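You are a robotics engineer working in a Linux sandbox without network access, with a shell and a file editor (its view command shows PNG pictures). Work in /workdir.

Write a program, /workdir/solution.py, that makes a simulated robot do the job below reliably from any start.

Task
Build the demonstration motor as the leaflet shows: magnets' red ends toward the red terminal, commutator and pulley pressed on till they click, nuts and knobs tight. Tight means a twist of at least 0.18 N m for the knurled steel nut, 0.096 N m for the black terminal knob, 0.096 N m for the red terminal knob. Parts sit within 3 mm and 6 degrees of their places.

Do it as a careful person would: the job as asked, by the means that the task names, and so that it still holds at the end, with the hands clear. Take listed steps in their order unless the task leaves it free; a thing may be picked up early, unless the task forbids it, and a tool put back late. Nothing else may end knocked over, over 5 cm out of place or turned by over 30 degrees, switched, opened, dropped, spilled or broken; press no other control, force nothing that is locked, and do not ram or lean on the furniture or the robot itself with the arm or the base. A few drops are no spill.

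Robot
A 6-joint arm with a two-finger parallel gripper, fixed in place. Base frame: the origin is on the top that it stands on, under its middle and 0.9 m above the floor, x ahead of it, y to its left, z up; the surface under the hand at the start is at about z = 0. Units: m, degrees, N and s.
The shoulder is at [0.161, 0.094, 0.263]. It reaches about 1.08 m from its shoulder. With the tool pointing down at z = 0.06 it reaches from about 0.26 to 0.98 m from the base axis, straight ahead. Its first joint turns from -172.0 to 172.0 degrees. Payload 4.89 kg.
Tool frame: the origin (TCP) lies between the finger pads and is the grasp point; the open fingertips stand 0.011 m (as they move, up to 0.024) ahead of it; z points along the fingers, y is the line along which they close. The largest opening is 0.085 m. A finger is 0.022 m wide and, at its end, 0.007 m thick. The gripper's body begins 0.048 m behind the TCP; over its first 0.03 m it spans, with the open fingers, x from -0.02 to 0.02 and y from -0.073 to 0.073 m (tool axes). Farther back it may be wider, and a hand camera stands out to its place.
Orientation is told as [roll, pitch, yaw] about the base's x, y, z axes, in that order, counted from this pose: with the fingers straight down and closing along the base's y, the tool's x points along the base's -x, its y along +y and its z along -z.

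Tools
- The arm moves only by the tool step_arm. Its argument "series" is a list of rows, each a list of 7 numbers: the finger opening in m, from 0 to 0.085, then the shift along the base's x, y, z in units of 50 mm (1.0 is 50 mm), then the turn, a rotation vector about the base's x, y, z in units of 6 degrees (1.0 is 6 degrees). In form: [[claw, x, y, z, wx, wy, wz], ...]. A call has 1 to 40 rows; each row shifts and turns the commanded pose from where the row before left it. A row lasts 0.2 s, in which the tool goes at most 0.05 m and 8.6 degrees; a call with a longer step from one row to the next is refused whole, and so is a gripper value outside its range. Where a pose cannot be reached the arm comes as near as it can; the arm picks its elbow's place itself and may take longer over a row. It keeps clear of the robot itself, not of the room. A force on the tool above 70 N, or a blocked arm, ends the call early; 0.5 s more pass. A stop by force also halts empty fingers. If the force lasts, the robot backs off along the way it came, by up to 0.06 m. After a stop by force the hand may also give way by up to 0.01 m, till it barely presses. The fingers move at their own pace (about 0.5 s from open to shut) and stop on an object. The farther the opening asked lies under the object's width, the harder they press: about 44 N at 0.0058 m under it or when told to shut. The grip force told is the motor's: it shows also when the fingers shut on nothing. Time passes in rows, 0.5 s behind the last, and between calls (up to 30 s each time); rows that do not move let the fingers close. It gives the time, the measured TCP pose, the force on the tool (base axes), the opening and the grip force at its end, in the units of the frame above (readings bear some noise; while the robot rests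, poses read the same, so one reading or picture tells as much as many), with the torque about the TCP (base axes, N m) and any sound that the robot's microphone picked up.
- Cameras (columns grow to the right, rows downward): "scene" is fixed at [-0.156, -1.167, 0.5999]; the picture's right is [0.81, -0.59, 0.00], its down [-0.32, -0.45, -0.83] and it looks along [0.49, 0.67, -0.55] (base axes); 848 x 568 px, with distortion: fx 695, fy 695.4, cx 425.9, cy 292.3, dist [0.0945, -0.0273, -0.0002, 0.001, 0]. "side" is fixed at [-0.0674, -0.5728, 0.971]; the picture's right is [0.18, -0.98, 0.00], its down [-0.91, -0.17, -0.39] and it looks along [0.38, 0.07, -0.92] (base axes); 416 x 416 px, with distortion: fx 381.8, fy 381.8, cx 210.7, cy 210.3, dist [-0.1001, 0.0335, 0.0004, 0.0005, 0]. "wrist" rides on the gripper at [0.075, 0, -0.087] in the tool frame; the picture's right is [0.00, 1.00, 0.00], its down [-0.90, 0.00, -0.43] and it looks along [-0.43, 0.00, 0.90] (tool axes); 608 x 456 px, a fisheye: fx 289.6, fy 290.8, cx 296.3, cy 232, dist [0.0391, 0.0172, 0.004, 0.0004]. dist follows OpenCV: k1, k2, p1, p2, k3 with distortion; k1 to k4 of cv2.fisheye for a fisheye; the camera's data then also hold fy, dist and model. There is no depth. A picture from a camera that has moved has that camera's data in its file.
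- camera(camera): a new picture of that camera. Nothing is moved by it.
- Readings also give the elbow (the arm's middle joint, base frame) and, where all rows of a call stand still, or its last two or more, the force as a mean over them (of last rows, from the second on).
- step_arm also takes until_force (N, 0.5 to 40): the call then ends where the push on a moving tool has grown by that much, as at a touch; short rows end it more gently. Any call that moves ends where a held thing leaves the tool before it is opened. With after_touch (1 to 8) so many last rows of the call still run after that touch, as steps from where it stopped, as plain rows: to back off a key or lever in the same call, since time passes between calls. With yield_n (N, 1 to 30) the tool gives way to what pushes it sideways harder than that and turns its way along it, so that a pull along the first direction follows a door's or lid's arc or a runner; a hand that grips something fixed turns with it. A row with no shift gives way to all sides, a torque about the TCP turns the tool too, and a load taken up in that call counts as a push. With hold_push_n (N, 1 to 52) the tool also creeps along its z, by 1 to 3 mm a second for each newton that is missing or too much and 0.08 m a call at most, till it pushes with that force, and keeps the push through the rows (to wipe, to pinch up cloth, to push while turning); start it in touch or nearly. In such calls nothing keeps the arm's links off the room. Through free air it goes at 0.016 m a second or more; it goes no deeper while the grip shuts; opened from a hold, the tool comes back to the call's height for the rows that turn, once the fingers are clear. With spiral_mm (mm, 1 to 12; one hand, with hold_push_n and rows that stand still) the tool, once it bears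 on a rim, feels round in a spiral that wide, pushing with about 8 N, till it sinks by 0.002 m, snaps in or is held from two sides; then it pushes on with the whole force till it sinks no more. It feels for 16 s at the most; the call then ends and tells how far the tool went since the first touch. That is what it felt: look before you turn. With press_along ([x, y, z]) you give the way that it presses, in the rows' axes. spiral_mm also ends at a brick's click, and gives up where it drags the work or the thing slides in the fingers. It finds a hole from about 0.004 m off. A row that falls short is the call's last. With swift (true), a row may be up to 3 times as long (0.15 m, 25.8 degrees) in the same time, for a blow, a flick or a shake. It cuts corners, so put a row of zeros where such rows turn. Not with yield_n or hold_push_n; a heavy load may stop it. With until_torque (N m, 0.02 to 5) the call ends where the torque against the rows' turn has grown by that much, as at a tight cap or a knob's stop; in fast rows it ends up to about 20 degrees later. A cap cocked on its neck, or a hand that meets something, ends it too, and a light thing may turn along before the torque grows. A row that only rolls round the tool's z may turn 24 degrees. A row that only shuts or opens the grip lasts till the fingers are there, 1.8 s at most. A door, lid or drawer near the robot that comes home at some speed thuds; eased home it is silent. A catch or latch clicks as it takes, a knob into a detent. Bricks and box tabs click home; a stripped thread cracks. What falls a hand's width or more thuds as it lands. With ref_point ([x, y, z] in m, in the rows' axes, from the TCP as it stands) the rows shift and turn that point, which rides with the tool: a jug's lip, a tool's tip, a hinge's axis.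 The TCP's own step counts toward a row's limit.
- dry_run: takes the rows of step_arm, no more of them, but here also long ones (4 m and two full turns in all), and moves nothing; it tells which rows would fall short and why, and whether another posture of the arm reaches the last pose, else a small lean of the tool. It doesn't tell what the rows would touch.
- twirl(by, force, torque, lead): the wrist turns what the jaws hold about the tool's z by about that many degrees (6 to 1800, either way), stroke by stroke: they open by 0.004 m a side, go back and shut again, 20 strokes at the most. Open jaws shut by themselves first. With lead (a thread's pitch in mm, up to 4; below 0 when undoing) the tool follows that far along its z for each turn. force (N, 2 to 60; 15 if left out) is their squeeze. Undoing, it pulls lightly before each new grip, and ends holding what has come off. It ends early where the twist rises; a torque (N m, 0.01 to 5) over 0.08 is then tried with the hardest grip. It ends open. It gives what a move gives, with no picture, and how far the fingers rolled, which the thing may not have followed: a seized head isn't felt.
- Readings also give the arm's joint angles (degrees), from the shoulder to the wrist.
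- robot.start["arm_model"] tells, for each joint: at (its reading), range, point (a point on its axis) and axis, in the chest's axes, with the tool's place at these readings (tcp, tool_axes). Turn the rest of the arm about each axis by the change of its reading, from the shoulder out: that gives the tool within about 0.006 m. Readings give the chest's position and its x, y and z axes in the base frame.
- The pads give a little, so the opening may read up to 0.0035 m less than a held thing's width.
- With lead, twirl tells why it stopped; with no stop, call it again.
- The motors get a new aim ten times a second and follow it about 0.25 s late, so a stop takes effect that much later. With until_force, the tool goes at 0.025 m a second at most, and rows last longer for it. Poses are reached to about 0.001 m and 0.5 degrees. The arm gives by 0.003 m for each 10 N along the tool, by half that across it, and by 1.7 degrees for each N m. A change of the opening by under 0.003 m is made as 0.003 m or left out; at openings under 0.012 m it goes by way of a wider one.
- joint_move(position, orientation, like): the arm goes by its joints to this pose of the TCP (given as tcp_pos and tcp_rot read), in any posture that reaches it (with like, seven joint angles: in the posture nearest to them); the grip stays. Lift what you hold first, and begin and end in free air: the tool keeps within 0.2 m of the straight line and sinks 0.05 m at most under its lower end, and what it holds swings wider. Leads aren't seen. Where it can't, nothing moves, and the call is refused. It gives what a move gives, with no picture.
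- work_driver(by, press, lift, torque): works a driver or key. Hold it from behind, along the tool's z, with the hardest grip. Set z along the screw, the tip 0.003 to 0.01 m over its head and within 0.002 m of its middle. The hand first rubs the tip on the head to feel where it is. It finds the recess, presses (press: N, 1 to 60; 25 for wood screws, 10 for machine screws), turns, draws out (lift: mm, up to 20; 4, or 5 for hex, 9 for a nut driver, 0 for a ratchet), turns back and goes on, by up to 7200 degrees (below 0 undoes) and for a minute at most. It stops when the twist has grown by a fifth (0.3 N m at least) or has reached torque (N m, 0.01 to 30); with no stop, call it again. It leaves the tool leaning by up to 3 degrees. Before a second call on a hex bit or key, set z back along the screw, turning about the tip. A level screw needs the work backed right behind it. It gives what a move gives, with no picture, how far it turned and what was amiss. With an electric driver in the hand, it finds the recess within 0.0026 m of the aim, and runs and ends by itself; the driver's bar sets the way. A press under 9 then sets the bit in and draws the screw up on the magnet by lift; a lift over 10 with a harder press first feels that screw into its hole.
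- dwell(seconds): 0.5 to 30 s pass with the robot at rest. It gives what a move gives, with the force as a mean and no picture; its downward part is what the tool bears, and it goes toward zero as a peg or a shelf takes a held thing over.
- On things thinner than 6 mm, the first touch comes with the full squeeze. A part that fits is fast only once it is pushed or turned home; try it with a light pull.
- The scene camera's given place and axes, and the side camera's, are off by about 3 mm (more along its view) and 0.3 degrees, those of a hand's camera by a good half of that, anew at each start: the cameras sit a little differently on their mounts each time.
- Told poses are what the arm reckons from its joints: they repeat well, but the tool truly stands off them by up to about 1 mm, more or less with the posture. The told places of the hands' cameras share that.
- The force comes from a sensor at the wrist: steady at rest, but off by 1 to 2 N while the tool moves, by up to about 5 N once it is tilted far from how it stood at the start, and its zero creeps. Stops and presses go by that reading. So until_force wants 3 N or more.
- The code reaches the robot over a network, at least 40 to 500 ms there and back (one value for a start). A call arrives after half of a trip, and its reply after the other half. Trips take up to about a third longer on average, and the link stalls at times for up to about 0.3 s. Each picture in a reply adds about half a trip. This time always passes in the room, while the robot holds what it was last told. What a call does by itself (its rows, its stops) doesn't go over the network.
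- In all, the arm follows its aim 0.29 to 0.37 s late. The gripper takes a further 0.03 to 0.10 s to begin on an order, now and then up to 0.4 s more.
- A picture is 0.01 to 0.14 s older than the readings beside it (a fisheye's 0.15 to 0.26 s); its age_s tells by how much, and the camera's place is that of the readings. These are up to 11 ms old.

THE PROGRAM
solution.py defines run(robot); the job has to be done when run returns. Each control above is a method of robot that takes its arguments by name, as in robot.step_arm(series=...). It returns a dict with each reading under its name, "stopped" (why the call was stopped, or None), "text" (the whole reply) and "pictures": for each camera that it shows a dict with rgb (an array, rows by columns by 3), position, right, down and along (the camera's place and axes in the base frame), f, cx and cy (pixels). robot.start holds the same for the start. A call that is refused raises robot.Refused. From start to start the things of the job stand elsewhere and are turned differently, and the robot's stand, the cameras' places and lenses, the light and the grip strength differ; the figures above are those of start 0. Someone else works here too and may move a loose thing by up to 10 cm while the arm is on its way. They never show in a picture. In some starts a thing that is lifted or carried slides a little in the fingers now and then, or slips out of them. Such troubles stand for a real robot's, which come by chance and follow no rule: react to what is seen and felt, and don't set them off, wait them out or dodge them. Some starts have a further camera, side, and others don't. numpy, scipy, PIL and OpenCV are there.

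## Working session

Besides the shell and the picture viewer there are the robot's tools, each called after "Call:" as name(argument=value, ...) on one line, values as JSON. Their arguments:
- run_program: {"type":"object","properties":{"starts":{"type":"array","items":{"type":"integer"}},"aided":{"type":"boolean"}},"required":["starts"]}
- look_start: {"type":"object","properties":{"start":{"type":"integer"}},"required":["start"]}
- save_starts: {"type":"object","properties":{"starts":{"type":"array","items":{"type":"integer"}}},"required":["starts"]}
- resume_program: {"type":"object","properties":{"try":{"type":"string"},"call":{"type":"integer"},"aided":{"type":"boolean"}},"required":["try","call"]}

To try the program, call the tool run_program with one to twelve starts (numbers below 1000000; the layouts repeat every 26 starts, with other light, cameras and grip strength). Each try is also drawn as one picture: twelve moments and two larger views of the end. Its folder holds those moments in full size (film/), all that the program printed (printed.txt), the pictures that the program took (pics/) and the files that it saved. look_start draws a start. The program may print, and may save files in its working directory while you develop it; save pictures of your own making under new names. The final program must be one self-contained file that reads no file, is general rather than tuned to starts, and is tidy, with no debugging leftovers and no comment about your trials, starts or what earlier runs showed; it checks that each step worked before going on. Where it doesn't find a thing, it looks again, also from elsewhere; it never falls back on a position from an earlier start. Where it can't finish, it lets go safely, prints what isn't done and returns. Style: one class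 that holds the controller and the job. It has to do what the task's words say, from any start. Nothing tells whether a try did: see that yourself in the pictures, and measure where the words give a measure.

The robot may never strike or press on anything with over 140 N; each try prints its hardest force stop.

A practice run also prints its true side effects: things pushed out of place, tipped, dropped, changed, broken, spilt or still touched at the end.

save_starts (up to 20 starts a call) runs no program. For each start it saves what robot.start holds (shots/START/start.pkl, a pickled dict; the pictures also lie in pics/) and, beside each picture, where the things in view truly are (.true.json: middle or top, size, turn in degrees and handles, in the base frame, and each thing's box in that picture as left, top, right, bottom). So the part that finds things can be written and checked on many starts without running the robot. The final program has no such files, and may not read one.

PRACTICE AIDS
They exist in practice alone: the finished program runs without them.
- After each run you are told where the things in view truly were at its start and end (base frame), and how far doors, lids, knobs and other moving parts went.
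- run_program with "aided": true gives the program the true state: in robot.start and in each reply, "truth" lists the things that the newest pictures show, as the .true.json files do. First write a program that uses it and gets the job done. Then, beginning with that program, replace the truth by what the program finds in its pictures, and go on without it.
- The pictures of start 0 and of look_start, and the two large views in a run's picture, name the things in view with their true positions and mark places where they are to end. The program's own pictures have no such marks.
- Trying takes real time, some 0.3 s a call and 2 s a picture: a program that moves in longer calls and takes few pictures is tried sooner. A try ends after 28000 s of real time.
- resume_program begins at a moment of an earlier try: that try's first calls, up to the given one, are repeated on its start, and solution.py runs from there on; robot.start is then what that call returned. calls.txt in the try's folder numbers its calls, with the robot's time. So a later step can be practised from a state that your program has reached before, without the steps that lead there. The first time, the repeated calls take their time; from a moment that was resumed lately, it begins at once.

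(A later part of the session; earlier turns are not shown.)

Call:
run_program(starts=[15,18,19,21,23,24,25,14])

```text
start 15: the program ran to its end; ended at 1468 s after 648 calls; force stops 0; side effects: none; picture: runs/033_start15/film.png
truly, at the start (base frame, m): bearing cup middle [0.43, -0.305, 0.01], turned 172.0 degrees; wound rotor middle [0.443, -0.219, 0.068], turned -96.0 degrees; pole shoe middle [0.536, -0.356, 0.023], turned -133.0 degrees; bar magnet middle [0.458, -0.098, 0.017], turned 40.0 degrees; brush holder middle [0.833, -0.421, 0.043], turned 136.0 degrees; bridge pillar middle [0.86, -0.374, 0.048], turned -44.0 degrees; pole shoe middle [0.356, -0.215, 0.027], turned -41.0 degrees; bar magnet middle [0.604, -0.475, 0.008], turned -112.0 degrees; brush holder middle [0.795, -0.46, 0.043], turned 136.0 degrees; bridge pillar middle [0.907, -0.42, 0.048], turned -44.0 degrees; bearing bridge middle [0.83, -0.505, 0.022], turned -44.0 degrees; flanged bush middle [1.038, -0.303, 0.009], turned 20.0 degrees; copper commutator middle [0.716, -0.175, 0.008], turned 60.0 degrees; knurled steel nut middle [0.685, -0.568, 0.012], turned -46.0 degrees; black terminal knob middle [0.756, -0.278, 0.009], turned 103.0 degrees; knurled steel nut middle [0.879, -0.596, 0.007], turned 1.0 degrees
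truly, at the end (base frame, m): bearing cup middle [0.642, -0.314, 0.03], turned -136.0 degrees; wound rotor middle [0.642, -0.313, 0.083], turned -98.0 degrees; pole shoe middle [0.663, -0.334, 0.043], turned -45.0 degrees; bar magnet middle [0.588, -0.26, 0.046], turned -45.0 degrees; brush holder middle [0.602, -0.316, 0.054], turned -175.0 degrees; bridge pillar middle [0.679, -0.277, 0.059], turned -89.0 degrees; pole shoe middle [0.62, -0.292, 0.043], turned 135.0 degrees; bar magnet middle [0.694, -0.366, 0.046], turned -45.0 degrees; brush holder middle [0.681, -0.31, 0.054], turned 5.0 degrees; bridge pillar middle [0.604, -0.35, 0.059], turned -39.0 degrees; bearing bridge middle [0.642, -0.313, 0.102], turned 135.0 degrees; flanged bush middle [1.043, -0.296, 0.009], turned 19.0 degrees; copper commutator middle [0.642, -0.313, 0.08], turned -21.0 degrees; knurled steel nut middle [0.685, -0.568, 0.012], turned -46.0 degrees; black terminal knob middle [0.756, -0.278, 0.009], turned 103.0 degrees; knurled steel nut middle [0.879, -0.596, 0.007], turned 1.0 degrees
159 the pole shoe slipped out of the fingers
214 moving the pole shoe to where it can be taken better
588 the bridge slipped out of the fingers
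723 pushing the flanged bush into the open
743 no way found to take the flanged bush to its place
763 no way found to take the flanged bush to its place
886 no flanged bush was found
967 no way found to take the flanged bush to its place
989 no way found to take the flanged bush to its place
1108 no flanged bush was found
1189 no way found to take the flanged bush to its place
1218 no way found to take the flanged bush to its place
1236 no way found to take the flanged bush to its place
1356 no flanged bush was found
1436 no way found to take the flanged bush to its place
1458 no way found to take the flanged bush to its place
1458 giving up: too many setbacks
1468 not done: flanged bush, first nut, second nut, pulley, red knob, black knob

start 18: the program ran to its end; ended at 1916 s after 705 calls; force stops 0; side effects: none; picture: runs/033_start18/film.png
truly, at the start (base frame, m): bearing cup middle [0.078, -0.716, 0.01], turned -167.0 degrees; wound rotor middle [0.511, -0.37, 0.059], turned 101.0 degrees; pole shoe middle [0.294, -0.453, 0.032], turned 135.0 degrees; bar magnet middle [0.23, -0.38, 0.017], turned -100.0 degrees; brush holder middle [0.329, -0.818, 0.043], turned 90.0 degrees; bridge pillar middle [0.382, -0.804, 0.048], turned -90.0 degrees; pole shoe middle [0.192, -0.319, 0.023], turned -81.0 degrees; bar magnet middle [0.08, -0.654, 0.008], turned 30.0 degrees; brush holder middle [0.275, -0.818, 0.043], turned 90.0 degrees; bridge pillar middle [0.382, -0.87, 0.048], turned -90.0 degrees; bearing bridge middle [0.267, -0.875, 0.022], turned -90.0 degrees; flanged bush middle [0.173, -0.838, 0.018], turned 145.0 degrees; copper commutator middle [0.023, -0.56, 0.008], turned -36.0 degrees; knurled steel nut middle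 [-0.01, -0.835, 0.007], turned -164.0 degrees; black terminal knob middle [0.079, -0.471, 0.009], turned -18.0 degrees; knurled steel nut middle [0.361, -0.945, 0.007], turned 93.0 degrees
truly, at the end (base frame, m): bearing cup middle [0.232, -0.625, 0.03], turned -120.0 degrees; wound rotor middle [0.232, -0.625, 0.083], turned 61.0 degrees; pole shoe middle [0.232, -0.595, 0.043], turned 90.0 degrees; bar magnet middle [0.232, -0.7, 0.046], turned -90.0 degrees; brush holder middle [0.202, -0.599, 0.054], turned 140.0 degrees; bridge pillar middle [0.284, -0.625, 0.059], turned -127.0 degrees; pole shoe middle [0.232, -0.655, 0.043], turned -90.0 degrees; bar magnet middle [0.232, -0.55, 0.046], turned -90.0 degrees; brush holder middle [0.262, -0.651, 0.054], turned -40.0 degrees; bridge pillar middle [0.18, -0.625, 0.059], turned -145.0 degrees; bearing bridge middle [0.252, -0.747, 0.012], turned 105.0 degrees; flanged bush middle [0.173, -0.838, 0.018], turned 145.0 degrees; copper commutator middle [0.232, -0.625, 0.08], turned -32.0 degrees; knurled steel nut middle [-0.01, -0.835, 0.007], turned -164.0 degrees; black terminal knob middle [0.079, -0.471, 0.009], turned -18.0 degrees; knurled steel nut middle [0.361, -0.945, 0.007], turned 93.0 degrees
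566 the bridge slipped out of the fingers
622 no way found to take the bridge to its place
788 no bridge was found
943 no bridge was found
970 no way found to take the bridge to its place
1133 no bridge was found
1292 no bridge was found
1327 no way found to take the bridge to its place
1497 no bridge was found
1578 no way found to take the bridge to its place
1742 no bridge was found
1899 no bridge was found
1899 giving up: too many setbacks
1915 not done: bridge, flanged bush, first nut, second nut, pulley, red knob, black knob

start 19: the program ran to its end; ended at 1636 s after 667 calls; force stops 0; side effects: none; picture: runs/033_start19/film.png
truly, at the start (base frame, m): bearing cup middle [0.507, -0.397, 0.01], turned -154.0 degrees; wound rotor middle [0.662, -0.169, 0.059], turned -86.0 degrees; pole shoe middle [0.441, -0.096, 0.023], turned 158.0 degrees; bar magnet middle [0.312, -0.202, 0.008], turned 146.0 degrees; brush holder middle [0.854, -0.429, 0.043], turned 129.0 degrees; bridge pillar middle [0.887, -0.384, 0.048], turned -51.0 degrees; pole shoe middle [0.42, -0.268, 0.027], turned 143.0 degrees; bar magnet middle [0.795, -0.225, 0.008], turned -29.0 degrees; brush holder middle [0.812, -0.463, 0.043], turned 129.0 degrees; bridge pillar middle [0.928, -0.436, 0.048], turned -51.0 degrees; bearing bridge middle [0.842, -0.512, 0.022], turned -51.0 degrees; flanged bush middle [0.632, -0.444, 0.009], turned -41.0 degrees; copper commutator middle [0.57, -0.42, 0.008], turned 122.0 degrees; knurled steel nut middle [0.945, -0.528, 0.007], turned -6.0 degrees; black terminal knob middle [0.651, 0.092, 0.009], turned 53.0 degrees; knurled steel nut middle [0.561, -0.497, 0.007], turned 25.0 degrees
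truly, at the end (base frame, m): bearing cup middle [0.641, -0.313, 0.03], turned -104.0 degrees; wound rotor middle [0.641, -0.313, 0.083], turned -106.0 degrees; pole shoe middle [0.662, -0.334, 0.043], turned -45.0 degrees; bar magnet middle [0.589, -0.26, 0.046], turned -45.0 degrees; brush holder middle [0.603, -0.317, 0.054], turned -175.0 degrees; bridge pillar middle [0.678, -0.276, 0.059], turned -89.0 degrees; pole shoe middle [0.62, -0.292, 0.043], turned 135.0 degrees; bar magnet middle [0.694, -0.366, 0.046], turned -45.0 degrees; brush holder middle [0.68, -0.31, 0.054], turned 5.0 degrees; bridge pillar middle [0.604, -0.35, 0.059], turned -47.0 degrees; bearing bridge middle [0.641, -0.313, 0.101], turned 135.0 degrees; flanged bush middle [0.641, -0.313, 0.107], turned 24.0 degrees; copper commutator middle [0.641, -0.313, 0.08], turned 92.0 degrees; knurled steel nut middle [0.604, -0.35, 0.112], turned -47.0 degrees; black terminal knob middle [0.539, -0.279, 0.037], turned -35.0 degrees; knurled steel nut middle [0.678, -0.276, 0.112], turned 7.0 degrees
198 moving the pole shoe to where it can be taken better
328 taking the bar magnet: the fingers didn't close on it as they should
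959 moving the knurled nut to where it can be taken better
1160 moving the pulley to where it can be taken better
1636 the motor is built

start 21: the program ran to its end; ended at 1231 s after 556 calls; force stops 0; side effects: none; picture: runs/033_start21/film.png
truly, at the start (base frame, m): bearing cup middle [0.542, -0.424, 0.01], turned -36.0 degrees; wound rotor middle [0.368, -0.474, 0.068], turned -11.0 degrees; pole shoe middle [0.07, -0.31, 0.023], turned -52.0 degrees; bar magnet middle [0.289, -0.44, 0.017], turned -136.0 degrees; brush holder middle [0.329, -0.818, 0.043], turned 90.0 degrees; bridge pillar middle [0.382, -0.804, 0.048], turned -90.0 degrees; pole shoe middle [0.084, -0.53, 0.023], turned 31.0 degrees; bar magnet middle [0.22, -0.356, 0.017], turned -45.0 degrees; brush holder middle [0.275, -0.818, 0.043], turned 90.0 degrees; bridge pillar middle [0.382, -0.87, 0.048], turned -90.0 degrees; bearing bridge middle [0.267, -0.875, 0.022], turned -90.0 degrees; flanged bush middle [0.165, -0.955, 0.009], turned -31.0 degrees; copper commutator middle [0.35, -0.403, 0.017], turned -90.0 degrees; knurled steel nut middle [0.054, -0.878, 0.007], turned -39.0 degrees; black terminal knob middle [0.028, -0.641, 0.009], turned -66.0 degrees; knurled steel nut middle [0.111, -0.631, 0.007], turned -7.0 degrees
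truly, at the end (base frame, m): bearing cup middle [0.231, -0.625, 0.03], turned -35.0 degrees; wound rotor middle [0.232, -0.624, 0.083], turned -32.0 degrees; pole shoe middle [0.232, -0.595, 0.043], turned 89.0 degrees; bar magnet middle [0.232, -0.55, 0.046], turned -90.0 degrees; brush holder middle [0.202, -0.599, 0.054], turned 140.0 degrees; bridge pillar middle [0.284, -0.625, 0.059], turned -134.0 degrees; pole shoe middle [0.232, -0.655, 0.043], turned -90.0 degrees; bar magnet middle [0.231, -0.7, 0.046], turned -90.0 degrees; brush holder middle [0.262, -0.65, 0.054], turned -40.0 degrees; bridge pillar middle [0.18, -0.624, 0.059], turned -151.0 degrees; bearing bridge middle [0.231, -0.625, 0.101], turned -90.0 degrees; flanged bush middle [0.231, -0.625, 0.107], turned -36.0 degrees; copper commutator middle [0.232, -0.624, 0.08], turned -56.0 degrees; knurled steel nut middle [0.284, -0.625, 0.112], turned -53.0 degrees; black terminal knob middle [0.184, -0.528, 0.037], turned -51.0 degrees; knurled steel nut middle [0.18, -0.624, 0.112], turned -1.0 degrees
1231 not done: commutator

start 23: the program ran to its end; ended at 1352 s after 522 calls; force stops 1, the hardest at 70 N; side effects: none; picture: runs/033_start23/film.png
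truly, at the start (base frame, m): bearing cup middle [0.381, -0.354, 0.019], turned 165.0 degrees; wound rotor middle [0.204, -0.449, 0.068], turned 176.0 degrees; pole shoe middle [0.373, -0.559, 0.023], turned 157.0 degrees; bar magnet middle [0.28, -0.375, 0.017], turned 0.0 degrees; brush holder middle [0.329, -0.818, 0.043], turned 90.0 degrees; bridge pillar middle [0.382, -0.804, 0.048], turned -90.0 degrees; pole shoe middle [0.312, -0.318, 0.008], turned -4.0 degrees; bar magnet middle [0.361, -0.688, 0.008], turned 0.0 degrees; brush holder middle [0.275, -0.818, 0.043], turned 90.0 degrees; bridge pillar middle [0.382, -0.87, 0.048], turned -90.0 degrees; bearing bridge middle [0.267, -0.875, 0.022], turned -90.0 degrees; flanged bush middle [0.103, -0.635, 0.009], turned 66.0 degrees; copper commutator middle [0.059, -0.449, 0.008], turned 110.0 degrees; knurled steel nut middle [0.068, -0.872, 0.007], turned -69.0 degrees; black terminal knob middle [0.063, -0.61, 0.009], turned 6.0 degrees; knurled steel nut middle [0.392, -0.735, 0.007], turned 73.0 degrees
truly, at the end (base frame, m): bearing cup middle [0.234, -0.625, 0.032], turned -174.0 degrees; wound rotor middle [0.287, -0.614, 0.04], turned -57.0 degrees; pole shoe middle [0.232, -0.659, 0.044], turned -90.0 degrees; bar magnet middle [0.231, -0.548, 0.046], turned -90.0 degrees; brush holder middle [0.329, -0.818, 0.043], turned 90.0 degrees; bridge pillar middle [0.382, -0.804, 0.048], turned -90.0 degrees; pole shoe middle [0.231, -0.587, 0.044], turned 90.0 degrees; bar magnet middle [0.231, -0.698, 0.046], turned -90.0 degrees; brush holder middle [0.275, -0.818, 0.043], turned 90.0 degrees; bridge pillar middle [0.382, -0.87, 0.048], turned -90.0 degrees; bearing bridge middle [0.267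, -0.875, 0.022], turned -90.0 degrees; flanged bush middle [0.103, -0.635, 0.009], turned 66.0 degrees; copper commutator middle [0.2, -0.619, 0.03], turned 56.0 degrees; knurled steel nut middle [0.068, -0.872, 0.007], turned -69.0 degrees; black terminal knob middle [0.063, -0.61, 0.009], turned 6.0 degrees; knurled steel nut middle [0.392, -0.735, 0.007], turned 73.0 degrees
188 moving the pole shoe to where it can be taken better
349 the rotor slipped out of the fingers
410 taking the rotor: the fingers didn't close on it as they should
526 no rotor was found
612 the rotor slipped out of the fingers
808 the commutator didn't go in
872 the hand was stopped on its way
913 the hand was stopped on its way
952 the hand was stopped on its way
953 the hand was stopped on its way
992 the hand was stopped on its way
1033 the hand was stopped on its way
1092 the hand was stopped on its way
1155 the commutator didn't click
1204 pushing the commutator into the open
1224 no way found to take the commutator to its place
1241 pushing the commutator into the open
1268 no way found to take the commutator to its place
1287 pushing the commutator into the open
1307 no way found to take the commutator to its place
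1326 pushing the commutator into the open
1346 no way found to take the commutator to its place
1346 giving up: too many setbacks
1352 not done: commutator, first brush holder, second brush holder, first pillar, second pillar, bridge, flanged bush, first nut, second nut, pulley, red knob, black knob

start 24: the program ran to its end; ended at 1576 s after 571 calls; force stops 0; side effects: none; picture: runs/033_start24/film.png
truly, at the start (base frame, m): bearing cup middle [0.581, -0.074, 0.019], turned 159.0 degrees; wound rotor middle [0.499, -0.052, 0.059], turned 126.0 degrees; pole shoe middle [0.578, 0.062, 0.023], turned -171.0 degrees; bar magnet middle [0.403, -0.371, 0.008], turned 145.0 degrees; brush holder middle [0.836, -0.376, 0.043], turned 138.0 degrees; bridge pillar middle [0.86, -0.327, 0.048], turned -42.0 degrees; pole shoe middle [0.44, -0.343, 0.023], turned -155.0 degrees; bar magnet middle [0.74, -0.216, 0.008], turned -58.0 degrees; brush holder middle [0.799, -0.416, 0.043], turned 138.0 degrees; bridge pillar middle [0.91, -0.371, 0.048], turned -42.0 degrees; bearing bridge middle [0.836, -0.46, 0.022], turned -42.0 degrees; flanged bush middle [0.827, -0.317, 0.018], turned -131.0 degrees; copper commutator middle [0.308, -0.373, 0.008], turned -159.0 degrees; knurled steel nut middle [0.624, -0.445, 0.007], turned -88.0 degrees; black terminal knob middle [1.006, -0.423, 0.009], turned -15.0 degrees; knurled steel nut middle [0.909, -0.505, 0.007], turned -175.0 degrees
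truly, at the end (base frame, m): wound rotor middle [0.641, -0.314, 0.083], turned 113.0 degrees; pole shoe middle [0.62, -0.292, 0.043], turned 135.0 degrees; bar magnet middle [0.588, -0.26, 0.046], turned -45.0 degrees; brush holder middle [0.601, -0.316, 0.054], turned -175.0 degrees; bridge pillar middle [0.678, -0.276, 0.059], turned -80.0 degrees; pole shoe middle [0.662, -0.334, 0.043], turned -46.0 degrees; bar magnet middle [0.693, -0.366, 0.046], turned -45.0 degrees; brush holder middle [0.68, -0.31, 0.054], turned 5.0 degrees; bridge pillar middle [0.604, -0.349, 0.059], turned -106.0 degrees; bearing bridge middle [0.641, -0.313, 0.101], turned -46.0 degrees; flanged bush middle [0.641, -0.314, 0.107], turned -136.0 degrees; copper commutator middle [0.641, -0.314, 0.08], turned -73.0 degrees; knurled steel nut middle [0.678, -0.277, 0.112], turned -32.0 degrees; black terminal knob middle [0.539, -0.278, 0.037], turned -91.0 degrees; knurled steel nut middle [0.603, -0.35, 0.112], turned 143.0 degrees; red terminal knob middle [0.674, -0.415, 0.037], turned -69.0 degrees
1282 moving the black knob to where it can be taken better
1576 the motor is built

start 25: the program ran to its end; ended at 1244 s after 575 calls; force stops 0; side effects: none; picture: runs/033_start25/film.png
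truly, at the start (base frame, m): bearing cup middle [0.367, -0.706, 0.01], turned 114.0 degrees; wound rotor middle [0.048, -0.524, 0.059], turned 145.0 degrees; pole shoe middle [0.133, -0.387, 0.032], turned 66.0 degrees; bar magnet middle [0.023, -0.624, 0.008], turned 106.0 degrees; brush holder middle [0.329, -0.818, 0.043], turned 90.0 degrees; bridge pillar middle [0.382, -0.804, 0.048], turned -90.0 degrees; pole shoe middle [0.015, -0.395, 0.023], turned 152.0 degrees; bar magnet middle [0.313, -0.436, 0.017], turned 70.0 degrees; brush holder middle [0.275, -0.818, 0.043], turned 90.0 degrees; bridge pillar middle [0.382, -0.87, 0.048], turned -90.0 degrees; bearing bridge middle [0.267, -0.875, 0.022], turned -90.0 degrees; flanged bush middle [0.247, -0.971, 0.009], turned -13.0 degrees; copper commutator middle [0.069, -0.738, 0.008], turned -120.0 degrees; knurled steel nut middle [0.179, -0.976, 0.007], turned -109.0 degrees; black terminal knob middle [0.442, -0.318, 0.009], turned 9.0 degrees; knurled steel nut middle [0.085, -0.929, 0.007], turned -12.0 degrees
truly, at the end (base frame, m): bearing cup middle [0.231, -0.624, 0.03], turned 143.0 degrees; wound rotor middle [0.231, -0.625, 0.083], turned 83.0 degrees; pole shoe middle [0.232, -0.654, 0.043], turned -91.0 degrees; bar magnet middle [0.231, -0.549, 0.046], turned -90.0 degrees; brush holder middle [0.202, -0.599, 0.054], turned 140.0 degrees; bridge pillar middle [0.284, -0.625, 0.059], turned -129.0 degrees; pole shoe middle [0.232, -0.595, 0.043], turned 90.0 degrees; bar magnet middle [0.231, -0.699, 0.046], turned -91.0 degrees; brush holder middle [0.261, -0.65, 0.054], turned -40.0 degrees; bridge pillar middle [0.18, -0.624, 0.059], turned -145.0 degrees; bearing bridge middle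 [0.231, -0.624, 0.101], turned -90.0 degrees; flanged bush middle [0.231, -0.625, 0.107], turned -26.0 degrees; copper commutator middle [0.231, -0.625, 0.08], turned -65.0 degrees; knurled steel nut middle [0.179, -0.624, 0.112], turned -152.0 degrees; black terminal knob middle [0.184, -0.528, 0.037], turned -25.0 degrees; knurled steel nut middle [0.283, -0.624, 0.112], turned -42.0 degrees
102 taking the bearing cup: the fingers didn't close on it as they should
181 moving the pole shoe to where it can be taken better
1244 the motor is built

start 14: the program ran to its end; ended at 1425 s after 584 calls; force stops 0; side effects: none; picture: runs/033_start14/film.png
truly, at the start (base frame, m): bearing cup middle [0.585, -0.331, 0.01], turned 171.0 degrees; wound rotor middle [0.349, -0.183, 0.059], turned 145.0 degrees; pole shoe middle [0.491, -0.33, 0.023], turned 47.0 degrees; bar magnet middle [0.688, -0.092, 0.008], turned 78.0 degrees; brush holder middle [0.869, -0.319, 0.043], turned 133.0 degrees; bridge pillar middle [0.898, -0.273, 0.048], turned -47.0 degrees; pole shoe middle [0.426, -0.336, 0.023], turned -32.0 degrees; bar magnet middle [0.52, -0.012, 0.017], turned 64.0 degrees; brush holder middle [0.83, -0.356, 0.043], turned 133.0 degrees; bridge pillar middle [0.943, -0.321, 0.048], turned -47.0 degrees; bearing bridge middle [0.863, -0.403, 0.022], turned -47.0 degrees; flanged bush middle [0.571, -0.392, 0.009], turned -144.0 degrees; copper commutator middle [0.563, 0.126, 0.008], turned -36.0 degrees; knurled steel nut middle [0.923, -0.474, 0.007], turned 20.0 degrees; black terminal knob middle [0.666, -0.409, 0.009], turned -124.0 degrees; knurled steel nut middle [0.554, -0.478, 0.007], turned -31.0 degrees
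truly, at the end (base frame, m): bearing cup middle [0.641, -0.242, 0.03], turned -95.0 degrees; wound rotor middle [0.641, -0.243, 0.083], turned 161.0 degrees; pole shoe middle [0.62, -0.221, 0.043], turned 134.0 degrees; bar magnet middle [0.588, -0.188, 0.046], turned -46.0 degrees; brush holder middle [0.601, -0.244, 0.054], turned -175.0 degrees; bridge pillar middle [0.678, -0.205, 0.059], turned -93.0 degrees; pole shoe middle [0.661, -0.263, 0.043], turned -46.0 degrees; bar magnet middle [0.693, -0.296, 0.046], turned -46.0 degrees; brush holder middle [0.679, -0.239, 0.054], turned 4.0 degrees; bridge pillar middle [0.603, -0.278, 0.059], turned -48.0 degrees; bearing bridge middle [0.64, -0.242, 0.101], turned -46.0 degrees; flanged bush middle [0.641, -0.243, 0.107], turned -136.0 degrees; copper commutator middle [0.641, -0.243, 0.08], turned -24.0 degrees; knurled steel nut middle [0.603, -0.278, 0.112], turned -19.0 degrees; black terminal knob middle [0.539, -0.207, 0.037], turned 153.0 degrees; knurled steel nut middle [0.678, -0.206, 0.112], turned -60.0 degrees
1201 taking the black knob: the fingers didn't close on it as they should
1425 the motor is built
```

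```bash
cd /workdir/runs; grep -n "second pillar: done" -A110 033_start18/log.txt | cut -c1-220
```

```text
403:== t548 [1099 s real, cpu 133] second pillar: done
404-   plan bridge [249.9  34.4  22.1] tilt 0 cost 2.0 w24 gap 12 lean 0/0 leeway 0.026 cpu 3.3
405-  #258 t557 pick/travel  n24 tcp [250.7  34.8 101.5] F[0.9 0.3 0.1] Tz0.02 w36.0 j7 -85
406-   pic 99 pick/look
407-  #260 t561 pick/feel {'until_force': 6} n14 tcp [251.1  35.3  36.1] F[0.7 0.1 0.9] Tz0.04 w36.0 j7 -85
408-  #261 t563 pick/set_fingers  n2 tcp [251.1  35.3  36. ] F[0.8 0.3 1.2] Tz0.04 w23.9 j7 -85
409-   pic 100 pick/look
410-  #263 t566 insert/travel  n15 tcp [ 59.7  10.6 150.8] part [ 59.1   9.6 132.9] F[0.5 0.3 0.4] Tz0.03 w0.0 j7 -86 stopped in row 10: the held thing left the tool; the commanded pose is now the measured one
411-== t566 [1124 s real, cpu 137] the bridge slipped out of the fingers
412-  #264 t571 look_round/look_at/travel  n18 tcp [ 12.   14.  193.1] F[ 0.7  0.1 -0. ] Tz0.04 w85.1 j7 5
413-   pic 101 look_round/look_at/look
414-  #266 t574 look_round/look_at/travel  n8 tcp [ 85.7 -66.8 192.6] F[1.2 0.3 0.5] Tz0.04 w85.1 j7 -2
415-   pic 102 look_round/look_at/look
416-  #268 t577 look_round/look_at/travel  n8 tcp [165.1   7.5 192.8] F[1.3 0.1 0.9] Tz0.04 w85.1 j7 3
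417-   pic 103 look_round/look_at/look
418-  #270 t580 look_round/look_at/travel  n8 tcp [ 91.5  94.2 192.8] F[0.9 0.2 0.1] Tz0.03 w85.1 j7 -5
419-   pic 104 look_round/look_at/look
420-   base True [-0.3 -0.2  0.2] -0.11 like 0.59
421-     guess bridge [130.  21.  13.] tilt 90 score 0.52
422-     guess bridge [117.  20.  36.] tilt 67 score 0.58
423-   find_parts missing [] cpu 30
424-  #272 t613 look_round/look_at/travel  n8 tcp [155.1  84.8 105. ] F[ 0.9 -0.2  0.5] Tz0.04 w85.1 j7 -6
425-   pic 105 look_round/look_at/look
426-  #274 t616 look_round/look_at/travel  n8 tcp [107.7  16.4 105.8] F[0.7 0.5 0.5] Tz0.04 w85.1 j7 4
427-   pic 106 look_round/look_at/look
428-  #276 t619 look_round/look_at/travel  n7 tcp [164.3 -33.1 106.1] F[ 1.  -0.2  0.5] Tz0.04 w85.1 j7 0
429-   pic 107 look_round/look_at/look
430-  #278 t622 look_round/look_at/travel  n7 tcp [212.9  24.  105.3] F[ 0.9 -0.1  0.4] Tz0.04 w85.1 j7 4
431-   pic 108 look_round/look_at/look
432-   base True [0.1 0.2 0. ] 0.11 like 0.61
433-     guess bridge [130.  23.  12.] tilt 90 score 0.37
434-     guess bridge [119.  18.  37.] tilt 78 score 0.43
435-     guess bridge [119.  22.  37.] tilt 78 score 0.43
436-     guess bridge [128.  22.  12.] tilt 81 score 0.47
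437-     guess bridge [119.  18.  37.] tilt 78 score 0.43
438-   find_parts missing [] cpu 38
439-   plan bridge [127.8  21.7  11.8] tilt 81 None cpu 0.2
440-   plan bridge [127.8  21.7  11.8] tilt 81 None cpu 0.2
441-== t622 [1274 s real, cpu 210] no way found to take the bridge to its place
442-  #280 t657 survey/look_at/travel  n17 tcp [-202.8 -148.8  171.9] F[0.6 0.3 0.1] Tz0.04 w85.1 j7 6
443-   pic 109 survey/look_at/look
444-  #282 t661 survey/look_at/travel  n11 tcp [   6.8 -194.6  169.7] F[ 0.9 -0.   0.5] Tz0.05 w85.1 j7 2
445-   pic 110 survey/look_at/look
446-  #284 t664 survey/look_at/travel  n10 tcp [ 171.5 -194.7  178.4] F[ 0.3 -0.2  0.9] Tz0.03 w85.1 j7 4
447-   pic 111 survey/look_at/look
448-  #286 t668 survey/look_at/travel  n10 tcp [313.3 -84.8 178.2] F[ 1.1 -0.2  1. ] Tz0.02 w85.1 j7 12
449-   pic 112 survey/look_at/look
450-  #288 t672 survey/look_at/travel  n13 tcp [246.6 206.  171.3] F[0.7 0.3 0.7] Tz-0.03 w85.1 j7 1
451-   pic 113 survey/look_at/look
452-  #290 t675 survey/look_at/travel  n9 tcp [131.8 146.  178.4] F[0.8 0.8 0.4] Tz0.02 w85.1 j7 -2
453-   pic 114 survey/look_at/look
454-  #292 t679 survey/look_at/travel  n11 tcp [-69.8 146.4 177.3] F[0.2 0.6 0.5] Tz0.03 w85.1 j7 3
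455-   pic 115 survey/look_at/look
456-  #294 t683 survey/look_at/travel  n11 tcp [-260.7  251.2  178.1] F[0.8 0.6 0.9] Tz0.03 w85.1 j7 6
457-   pic 116 survey/look_at/look
458-  #296 t686 survey/look_at/travel  n11 tcp [-229.    36.4  177.5] F[0.4 0.1 0.6] Tz0.03 w85.1 j7 -5
459-   pic 117 survey/look_at/look
460-   find_parts missing ['bridge'] cpu 13
461-  #298 t703 survey/look_at/travel  n10 tcp [-169.9 -125.6  179. ] F[-0.2  0.3  1. ] Tz0.04 w85.1 j7 3
462-   pic 118 survey/look_at/look
463-  #300 t707 survey/look_at/travel  n11 tcp [  31.3 -144.3  177.6] F[ 0.2 -0.   0.6] Tz0.05 w85.1 j7 6
464-   pic 119 survey/look_at/look
465-  #302 t710 survey/look_at/travel  n11 tcp [ 231.6 -139.   177. ] F[ 0.8 -0.1  0.9] Tz0.05 w85.1 j7 -7
466-   pic 120 survey/look_at/look
467-  #304 t714 survey/look_at/travel  n9 tcp [337.2 -29.  171.2] F[ 0.6 -0.3  1.2] Tz0.03 w85.1 j7 0
468-   pic 121 survey/look_at/look
469-  #306 t718 survey/look_at/travel  n11 tcp [305.  180.1 154.6] F[1.3 1.  1.8] Tz-0.07 w85.1 j7 -1
470-   pic 122 survey/look_at/look
471-  #308 t721 survey/look_at/travel  n9 tcp [164.6 170.2 178.4] F[0.4 1.2 0.7] Tz0.01 w85.1 j7 -2
472-   pic 123 survey/look_at/look
473-  #310 t724 survey/look_at/travel  n10 tcp [ -9.3 196.  177.7] F[0.7 0.1 0.6] Tz0.04 w85.1 j7 5
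474-   pic 124 survey/look_at/look
475-  #312 t728 survey/look_at/travel  n13 tcp [-228.2  275.3  179. ] F[0.5 0.4 1.2] Tz0.02 w85.1 j7 5
476-   pic 125 survey/look_at/look
477-  #314 t732 survey/look_at/travel  n11 tcp [-168.9   86.2  177.6] F[0.6 0.4 0.5] Tz0.03 w85.1 j7 -1
478-   pic 126 survey/look_at/look
479-     guess bridge [359. 426.   5.] tilt 0 score 0.36
480-   find_parts missing ['bridge'] cpu 20
481-  #316 t761 survey/look_at/travel  n13 tcp [-141.1 -192.8  169.6] F[0.  0.8 0.1] Tz0.04 w85.1 j7 1
482-   pic 127 survey/look_at/look
483-   dry None
484-  #319 t765 survey/look_at/travel  n12 tcp [ 110.5 -244.4  177.7] F[0.7 0.1 0.9] Tz0.04 w85.1 j7 -1
485-   pic 128 survey/look_at/look
486-  #321 t769 survey/look_at/travel  n11 tcp [ 265.3 -102.7  177.4] F[ 0.2 -0.2  0.1] Tz0.04 w85.1 j7 -3
487-   pic 129 survey/look_at/look
488-  #323 t773 survey/look_at/travel  n12 tcp [223.4 155.9 177.6] F[1.  0.8 0.6] Tz0.02 w85.1 j7 -2
489-   pic 130 survey/look_at/look
490-  #325 t776 survey/look_at/travel  n10 tcp [ 70.8  96.2 178.5] F[0.6 0.9 0.5] Tz0.02 w85.1 j7 -4
491-   pic 131 survey/look_at/look
492-  #327 t780 survey/look_at/travel  n11 tcp [-129.6   95.8  177.9] F[0.8 0.6 0.4] Tz0.05 w85.1 j7 -1
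493-   pic 132 survey/look_at/look
494-  #329 t784 survey/look_at/travel  n11 tcp [-321.2  201.7  177.9] F[0.6 0.8 0.4] Tz0.03 w85.1 j7 5
495-   pic 133 survey/look_at/look
496-  #331 t788 survey/look_at/travel  n12 tcp [-288.6  -19.4  177.4] F[0.  0.6 0.8] Tz0.04 w85.1 j7 3
497-   pic 134 survey/look_at/look
498-   find_parts missing ['bridge'] cpu 9
499-== t788 [1521 s real, cpu 264] no bridge was found
500-  #333 t800 survey/look_at/travel  n10 tcp [-203.6 -149.1  172.7] F[ 0.7  0.3 -0.1] Tz0.06 w85.1 j7 6
501-   pic 135 survey/look_at/look
502-  #335 t804 survey/look_at/travel  n11 tcp [   7.4 -194.9  169.5] F[1.1 0.3 0.7] Tz0.05 w85.1 j7 2
503-   pic 136 survey/look_at/look
504-  #337 t808 survey/look_at/travel  n10 tcp [ 170.7 -194.   177.9] F[0.6 0.2 0.9] Tz0.03 w85.1 j7 3
505-   pic 137 survey/look_at/look
506-  #339 t811 survey/look_at/travel  n10 tcp [312.7 -84.8 178.1] F[1.  0.2 1.1] Tz0.02 w85.1 j7 12
507-   pic 138 survey/look_at/look
508-  #341 t815 survey/look_at/travel  n13 tcp [247.1 206.5 171.1] F[0.9 0.6 0.9] Tz0.01 w85.1 j7 1
509-   pic 139 survey/look_at/look
510-  #343 t818 survey/look_at/travel  n9 tcp [131.3 146.1 178.9] F[1.  1.  0.5] Tz0.02 w85.1 j7 -2
511-   pic 140 survey/look_at/look
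512-  #345 t822 survey/look_at/travel  n11 tcp [-68.8 145.8 178. ] F[0.4 0.9 0.3] Tz0.03 w85.1 j7 3
513-   pic 141 survey/look_at/look
```

View /workdir/runs/033_start18/film.png

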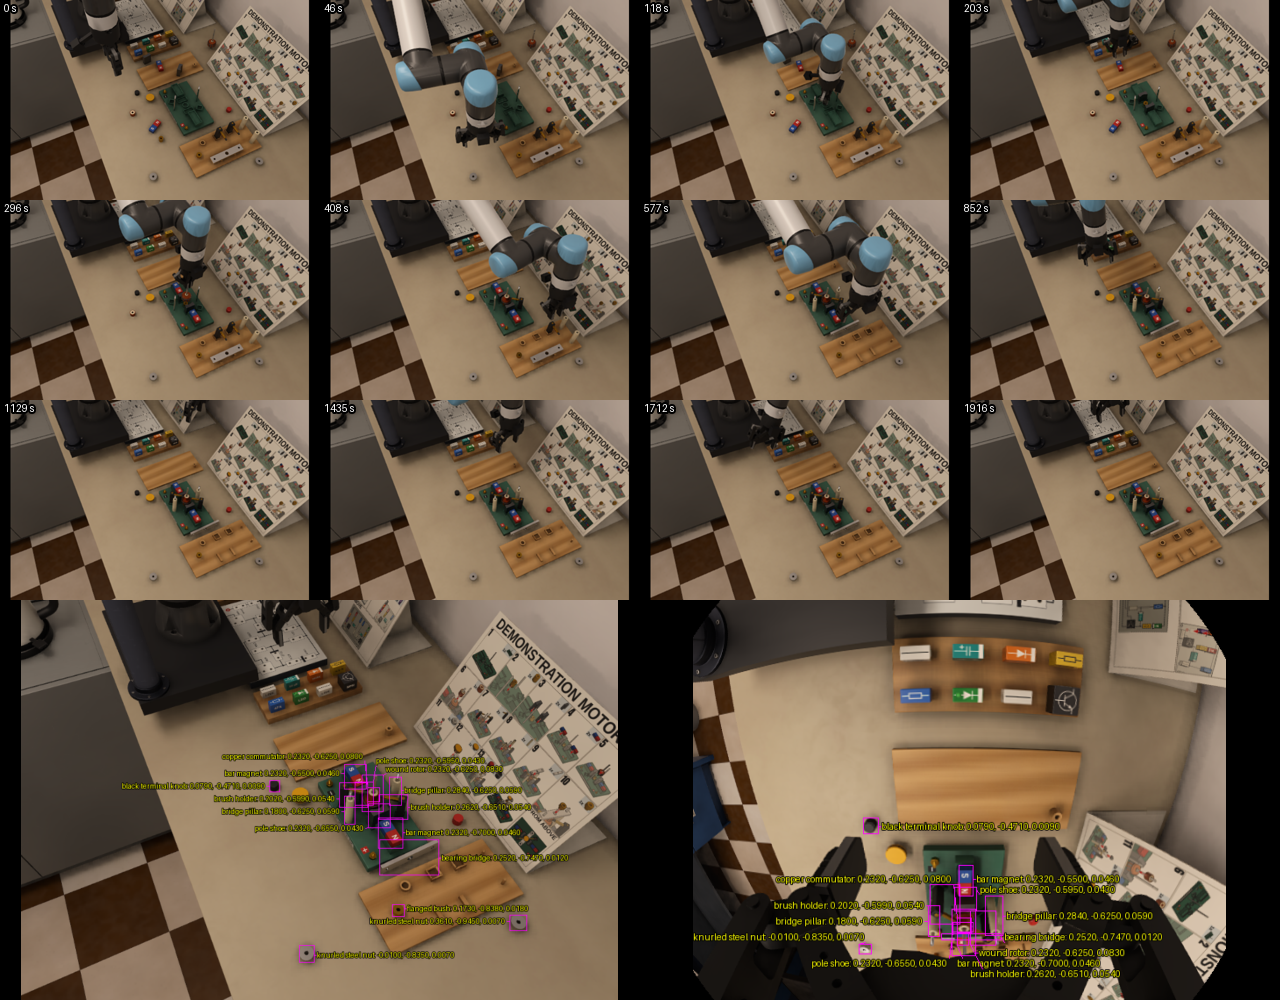

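```bash
cd /workdir/runs; awk '/second magnet: done/{f=1} f' 033_start23/log.txt | grep -v "look_at/travel\|look_at/look\|dry None" | cut -c1-230 | head -150
```

```text
== t326 [661 s real, cpu 102] second magnet: done
   plan rotor [-176.4  -26.9   68.9] tilt 0 cost 0.7 w6 gap 12 lean 0/0 leeway 0.061 cpu 10.2
  #141 t339 pick/travel  n9 tcp [-176.9  -25.5  192.8] F[ 0.1  0.1 -0.6] Tz0.00 w18.4 j7 -1
   pic 57 pick/look
  #143 t344 pick/feel {'until_force': 6} n14 tcp [-175.8  -27.   127.4] F[ 0.3 -0.3 -0.5] Tz0.02 w18.4 j7 -1
  #144 t346 pick/set_fingers  n2 tcp [-175.8  -27.   127.6] F[ 0.3 -0.2 -0.2] Tz0.02 w6.1 j7 -1
   pic 58 pick/look
  #146 t349 insert/travel  n11 tcp [-16.   -1.1 203.7] part [-17.  -2.  86.] F[ 0.3  0.4 -0.6] Tz0.00 w0.0 j7 3 stopped in row 8: the held thing left the tool; the commanded pose is now the measured one
== t349 [699 s real, cpu 112] the rotor slipped out of the fingers
   base True [ 0.6  0.2 -0.3] 0.06 like 0.74
     guess rotor [-159.  -63.   20.] tilt 90 score 0.61
     guess rotor [-157.  -63.   18.] tilt 97 score 0.68
   find_parts missing [] cpu 4
   base True [-0.5  0.3  0.8] -0.01 like 0.71
     guess rotor [-158.  -63.   19.] tilt 90 score 0.55
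     guess rotor [-158.  -63.   19.] tilt 90 score 0.55
     guess rotor [-158.  -63.   19.] tilt 90 score 0.55
   find_parts missing [] cpu 7
   plan rotor [-158.4  -63.1   19.4] tilt 90 None cpu 0.5
   plan rotor [-158.4  -63.1   19.4] tilt 90 cost 14.8 w6 gap 12 lean 36/60 leeway 0.034 cpu 1.9
  #163 t399 pick/travel  n25 tcp [-207.3  -64.4   98.7] F[0.5 0.3 2.9] Tz-0.04 w18.0 j7 146
   pic 67 pick/look
   review ['rotor 0.50']
  #165 t404 pick/feel {'until_force': 6} n15 tcp [-187.5  -67.1   40. ] F[0.8 0.6 2.3] Tz-0.08 w18.0 j7 147
  #166 t405 pick/set_fingers  n2 tcp [-188.4  -67.1   41.1] F[0.5 2.4 5.8] Tz-0.02 w0.0 j7 147
  #167 t407 pick/set_fingers  n2 tcp [-188.5  -67.1   41.1] F[0.4 0.7 2. ] Tz-0.05 w18.0 j7 147
  #168 t410 pick/abandon/feel {'until_force': 15} n7 tcp [-207.7  -64.9   68.2] F[0.7 0.9 1.7] Tz-0.08 w18.0 j7 147
== t410 [783 s real, cpu 130] taking the rotor: the fingers didn't close on it as they should
   find_parts missing ['rotor'] cpu 1
   find_parts missing ['rotor'] cpu 1
     guess rotor [ 477. -403.   36.] tilt 55 score 0.45
   find_parts missing ['rotor'] cpu 5
== t526 [945 s real, cpu 146] no rotor was found
     guess rotor [-156.  -63.   18.] tilt 96 score 0.69
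   find_parts missing [] cpu 5
   base True [ 0.1 -0.1  0.1] 0.02 like 0.71
     guess rotor [-158.  -64.   19.] tilt 90 score 0.55
     guess rotor [-158.  -64.   19.] tilt 90 score 0.55
     guess rotor [-159.  -64.   20.] tilt 90 score 0.56
   find_parts missing [] cpu 8
   plan rotor [-158.6  -64.2   20.4] tilt 90 None cpu 0.6
   plan rotor [-158.6  -64.2   20.4] tilt 90 cost 14.5 w6 gap 12 lean 31/60 leeway 0.005 cpu 2.1
  #251 t602 pick/travel  n12 tcp [-206.5  -77.2   98.2] F[0.8 0.3 2.6] Tz-0.05 w18.0 j7 -38
   pic 108 pick/look
   review ['pulley 0.42', 'rotor 0.41']
  #253 t607 pick/feel {'until_force': 6} n13 tcp [-187.5  -75.1   39. ] F[0.9 0.5 2.6] Tz-0.08 w18.0 j7 -37
  #254 t608 pick/set_fingers  n2 tcp [-187.5  -74.2   38.8] F[0.8 0.7 2.4] Tz-0.09 w5.4 j7 -37
  #255 t610 pick/move  n4 tcp [-187.7  -74.4   51.2] part [-105.2  -38.4   32.9] F[0.8 0.3 0.2] Tz-0.12 w5.4 j7 -37
   pic 109 pick/look
  #258 t612 insert/travel  n24 tcp [-187.5  -74.2   88.4] part [-105.5  -36.7   70.3] F[0.4 0.7 1.5] Tz-0.04 w0.0 j7 -37 stopped in row 3: the held thing left the tool; the commanded pose is now the measured one
== t612 [1068 s real, cpu 167] the rotor slipped out of the fingers
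   base True [ 0.1 -0.4 -0.2] -0.04 like 0.69
     guess rotor [-157.  -64.   18.] tilt 96 score 0.66
     guess rotor [-157.  -64.   17.] tilt 96 score 0.66
     guess rotor [-159.  -64.   19.] tilt 90 score 0.57
     guess rotor [-159.  -64.   20.] tilt 90 score 0.57
     guess rotor [-159.  -64.   20.] tilt 90 score 0.57
   find_parts missing [] cpu 16
   base True [-0.1  0.7  0.7] -0.05 like 0.72
     guess rotor [-159.  -64.   20.] tilt 90 score 0.54
     guess rotor [-159.  -64.   18.] tilt 90 score 0.54
   find_parts missing [] cpu 8
   plan rotor [-159.   -64.2   19.6] tilt 90 None cpu 0.6
   plan rotor [-159.   -64.2   19.6] tilt 90 cost 14.9 w6 gap 12 lean 31/60 leeway 0.013 cpu 2.1
  #277 t674 pick/travel  n12 tcp [-189.2  -68.5   98.5] F[0.9 0.  2.5] Tz-0.09 w18.4 j7 -37
   pic 118 pick/look
   review ['rotor 0.44']
  #279 t679 pick/feel {'until_force': 6} n15 tcp [-171.   -66.2   38.3] F[0.6 0.3 2.2] Tz-0.05 w18.4 j7 -36
  #280 t680 pick/set_fingers  n2 tcp [-171.1  -66.2   38.4] F[0.9 0.5 2.4] Tz-0.05 w6.1 j7 -37
  #281 t682 pick/move  n4 tcp [-171.   -66.    50.7] part [-106.9  -37.2   32.1] F[ 0.9  0.5 -0.5] Tz-0.08 w6.1 j7 -36
   pic 119 pick/look
  #284 t689 insert/travel  n24 tcp [-17.7   7.2 155.8] part [ 0.7  0.1 85.1] F[-0.1  0.4  1.3] Tz-0.02 w6.1 j7 -161
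   pic 120 insert/take_aim/look
   follow snug 0.99 slid [ 5.7 -0.3  7.4] [-0.4 29.8 -0.5]
   base True [ 0.8  0.2 -1.7] 0.20 like 0.79
  #286 t692 insert/move  n5 tcp [-18.8   6.8 170.9] part [ 0.1 -0.1 88.4] F[ 0.5  0.  -0.6] Tz-0.04 w6.1 j7 -154
  #287 t695 insert/feel {'until_force': 8} n8 tcp [-18.4   6.7 135.2] part [ 0.3  0.  52.6] F[ 1.  -0.1  0.2] Tz-0.06 w6.1 j7 -154
   pic 121 insert/take_aim/look
   follow snug 0.70 slid [-0.1  0.4  0.3] [-0.  -0.  -0.1]
   base True [-0.1  0.   0.2] -0.25 like 0.76
  #289 t698 insert/approach/move  n2 tcp [-19.1   7.2 128.5] part [-0.7  0.1 45.5] F[ 0.8 -0.3 -0.2] Tz-0.06 w6.1 j7 -154
  #290 t699 insert/lower/feel {'until_force': 5} n6 tcp [-18.9   7.2 124.7] part [-0.5  0.1 41.7] F[0.8 0.5 1.2] Tz-0.06 w6.1 j7 -154 stopped in row 3: touch
   pic 122 insert/lower/look
   follow snug 0.70 slid [ 0.2  0.1 -0.5] [-0.   0.1 -0.1]
  #292 t719 insert/lower/spiral {'hold_push_n': 10, 'spiral_mm': 4} n3 tcp [-17.5  12.  108. ] part [ 3.9  3.7 26.4] F[0.6 0.4 7. ] Tz-0.05 w6.1 j7 -153 the tool went since the first touch: [0.0049, -0.0017, -0.0167] stopped in ro
  #293 t720 spiral/ease_off/move  n2 tcp [-17.5  12.1 109.5] part [ 4.   3.9 27.9] F[ 0.1  0.1 -0.6] Tz-0.04 w6.1 j7 -153
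  #294 t722 insert/lower/feel {'until_force': 5} n3 tcp [-17.2  11.9 106.8] part [ 4.4  3.7 25.2] F[ 0.6 -0.6 -0.2] Tz-0.08 w6.1 j7 -153 stopped in row 3: touch
   pic 123 insert/lower/look
   follow snug 0.55 slid [ 1.7 -0.4 -0.1] [-0.2  7.5 -0.1]
  #296 t724 release/set_fingers  n2 tcp [-17.2  12.  106.9] F[ 0.7 -0.2  1.4] Tz-0.09 w13.9 j7 -153
  #297 t726 release/move  n3 tcp [-35.9  18.5 136. ] F[ 0.5 -0.5  1.7] Tz-0.07 w13.9 j7 -152
   pic 124 stands/look
   base True [ 0.1 -0.1  0.2] 0.06 like 0.69
   rotor top [ 10.6  13.8 140.8]
   confirms rotor True 1 0.46 [ 0.  -0.3  0.2] at [ 0.7  0.2 24. ]
== t726 [1288 s real, cpu 200] rotor: done
   plan commutator [-174.9 -173.7    8.1] tilt 0 cost 5.7 w22 gap 12 lean 8/8 leeway 0.012 cpu 0.9
  #299 t737 pick/travel  n40 tcp [-173.5 -165.9   93.1] F[ 0.6 -1.  -0.4] Tz-0.01 w34.0 j7 82
   pic 125 pick/look
  #301 t741 pick/feel {'until_force': 6} n14 tcp [-175.9 -171.1   26.2] F[ 0.7 -0.8  0.1] Tz0.01 w34.0 j7 82
  #302 t743 pick/set_fingers  n2 tcp [-175.8 -171.1   26.4] F[ 0.2 -0.8  0.4] Tz0.00 w21.1 j7 81
   pic 126 pick/look
  #305 t750 insert/travel  n23 tcp [ -1.3   0.1 192.9] part [  0.1  -0.  166.6] F[ 0.7 -0.5 -0.5] Tz0.00 w21.1 j7 -38
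  #306 t751 insert/feel {'until_force': 8} n1 tcp [ -1.7   0.4 192.4] part [ -0.1   0.1 166.1] F[ 0.1 -0.2 -0.6] Tz0.01 w21.1 j7 -38
   pic 127 insert/take_aim/look
   follow snug 0.82 slid [-0.2 -0.2 -0.3] [ 0. -0.  0.]
   base True [-0.9 -0.3  0.6] -0.00 like 0.76
  #308 t754 insert/thread/move  n3 tcp [-27.1  30.7 192.1] part [-25.5  30.3 166.1] F[ 0.  -0.5 -0.4] Tz0.01 w21.1 j7 -35
   pic 128 insert/thread/look
  #310 t756 insert/thread/move  n5 tcp [ 24.2 -30.  192.5] part [ 25.9 -30.3 166.1] F[ 0.7 -0.2 -0.2] Tz0.00 w21.1 j7 -40
   pic 129 insert/thread/look
   follow snug 0.82 slid [-0.2  0.2 -0.4] [-0.  0. -0.]
   base True [ 0.2 -0.1  0. ] 0.03 like 0.72
   rotor top [ 10.4  11.7 141. ]
  #312 t760 insert/thread/move  n7 tcp [  9.   11.8 172.4] part [ 10.6  11.8 146.4] F[ 1.  -0.3  0.1] Tz0.01 w21.1 j7 -37
  #313 t762 insert/thread/feel {'until_force': 4} n3 tcp [  8.7  11.3 162.2] part [ 10.3  11.4 136.2] F[ 0.7 -0.3  0.4] Tz0.01 w21.1 j7 -37
  #314 t764 insert/thread/move  n7 tcp [ -1.3  -0.6 162.2] part [  0.4  -0.7 136.2] F[ 0.4 -0.1  0.1] Tz0.00 w21.1 j7 -38
  #315 t766 insert/lower/feel {'until_force': 5} n15 tcp [ -1.8   0.5 156.6] part [ -0.1   0.4 130.6] F[ 0.7 -0.5  1. ] Tz0.01 w21.1 j7 -38 stopped in row 3: touch
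   pic 130 insert/lower/look
   follow snug 0.85 slid [ 0.5 -0.2  0.1] [0.  0.1 0. ]
  #317 t784 insert/lower/spiral {'hold_push_n': 10, 'spiral_mm': 4} n3 tcp [ -1.7  -0.2 155.1] part [ -0.4  -0.7 128.9] F[1.9 1.5 7.5] Tz0.02 w21.1 j7 -38 the tool went since the first touch: [-0.0006, 0.0004, -0.0014]
  #318 t786 spiral/ease_off/move  n2 tcp [ -1.8  -0.1 155.3] part [ -0.5  -0.6 129.1] F[ 0.7 -0.3  0.6] Tz0.00 w21.1 j7 -38
  #319 t787 insert/lower/feel {'until_force': 5} n14 tcp [ -2.2  -0.1 155.1] part [ -0.9  -0.6 128.9] F[ 0.8 -0.4  0.6] Tz-0.01 w21.1 j7 -38 stopped in row 2: touch
   pic 131 insert/lower/look
   follow snug 0.86 slid [-0.8 -0.   0.3] [-0.   0.1 -0. ]
  #321 t806 insert/lower/spiral {'hold_push_n': 10, 'spiral_mm': 4} n3 tcp [ -2.4  -1.4 154.9] part [ -0.4  -1.2 128.5] F[1.9 1.7 7.5] Tz0.02 w21.1 j7 -39 the tool went since the first touch: [-0.0011, 0.0004, -0.0001]
  #322 t807 spiral/ease_off/move  n2 tcp [ -2.6  -1.4 154.9] part [ -0.6  -1.2 128.5] F[ 1.5 -0.3  2.4] Tz0.01 w21.1 j7 -39
  #323 t808 insert/lower/feel {'until_force': 5} n13 tcp [ -2.5  -0.7 154.1] part [ -0.5  -0.6 127.7] F[ 0.5 -0.4 -0.5] Tz0.01 w21.1 j7 -39 stopped in row 2: touch
   pic 132 insert/lower/look
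   follow snug 0.84 slid [ 0.3  0.1 -0.5] [ 0. -0.  0.]
== t808 [1472 s real, cpu 203] the commutator didn't go in
  #325 t811 insert/move  n5 tcp [ -2.9  -0.9 192.7] part [ -1.3  -1.  166.8] F[ 0.6 -0.4 -0.7] Tz-0.01 w21.1 j7 -39
  #326 t812 insert/feel {'until_force': 8} n1 tcp [ -0.9   0.2 191.6] part [  0.8   0.1 165.7] F[ 0.4 -0.1 -0.2] Tz0.00 w21.1 j7 -38
   pic 133 insert/take_aim/look
   follow snug 0.83 slid [ 0.5 -0.   0.6] [-0.   0.1 -0. ]
   base True [-0.4  0.2 -0.2] -0.02 like 0.76
  #328 t815 insert/thread/move  n4 tcp [-27.2  30.8 192.6] part [-25.8  30.5 166.1] F[ 0.2 -0.9 -0.5] Tz0.01 w21.1 j7 -35
   pic 134 insert/thread/look
  #330 t818 insert/thread/move  n6 tcp [ 24.  -30.3 191.9] part [ 25.6 -30.5 165.6] F[ 0.9 -0.3 -0.6] Tz0.00 w21.1 j7 -40
   pic 135 insert/thread/look
   follow snug 0.83 slid [-0.1  0.1  0.1] [ 0.   0.1 -0. ]
   base True [ 0.5 -0.1 -0.2] 0.04 like 0.73
   rotor top [  9.5   4.  141.7]
  #332 t822 insert/thread/move  n7 tcp [  8.    3.4 173.2] part [  9.7   3.5 146.9] F[ 0.7 -0.6 -0.4] Tz0.01 w21.1 j7 -38
  #333 t824 insert/thread/feel {'until_force': 4} n3 tcp [  7.3   4.  162.6] part [  9.    4.1 136.3] F[ 0.5 -0.1  0.3] Tz0.01 w21.1 j7 -37
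  #334 t826 insert/thread/move  n5 tcp [ -1.5   0.1 162.4] part [  0.2   0.2 136.1] F[ 0.5 -0.4 -0.5] Tz0.00 w21.1 j7 -38
  #335 t829 insert/lower/feel {'until_force': 5} n15 tcp [ -0.9   0.2 101.8] part [ 0.8  0.3 75.5] F[ 0.4 -0.3  0.4] Tz0.01 w21.1 j7 -38 stopped in row 15: touch
   pic 136 insert/lower/look
   follow snug 0.82 slid [0.2 0.  0. ] [0. 0. 0.]
  #337 t832 release/set_fingers  n2 tcp [ -0.9   0.2 101.9] F[ 0.5 -0.5  0.3] Tz0.01 w29.9 j7 -38
```

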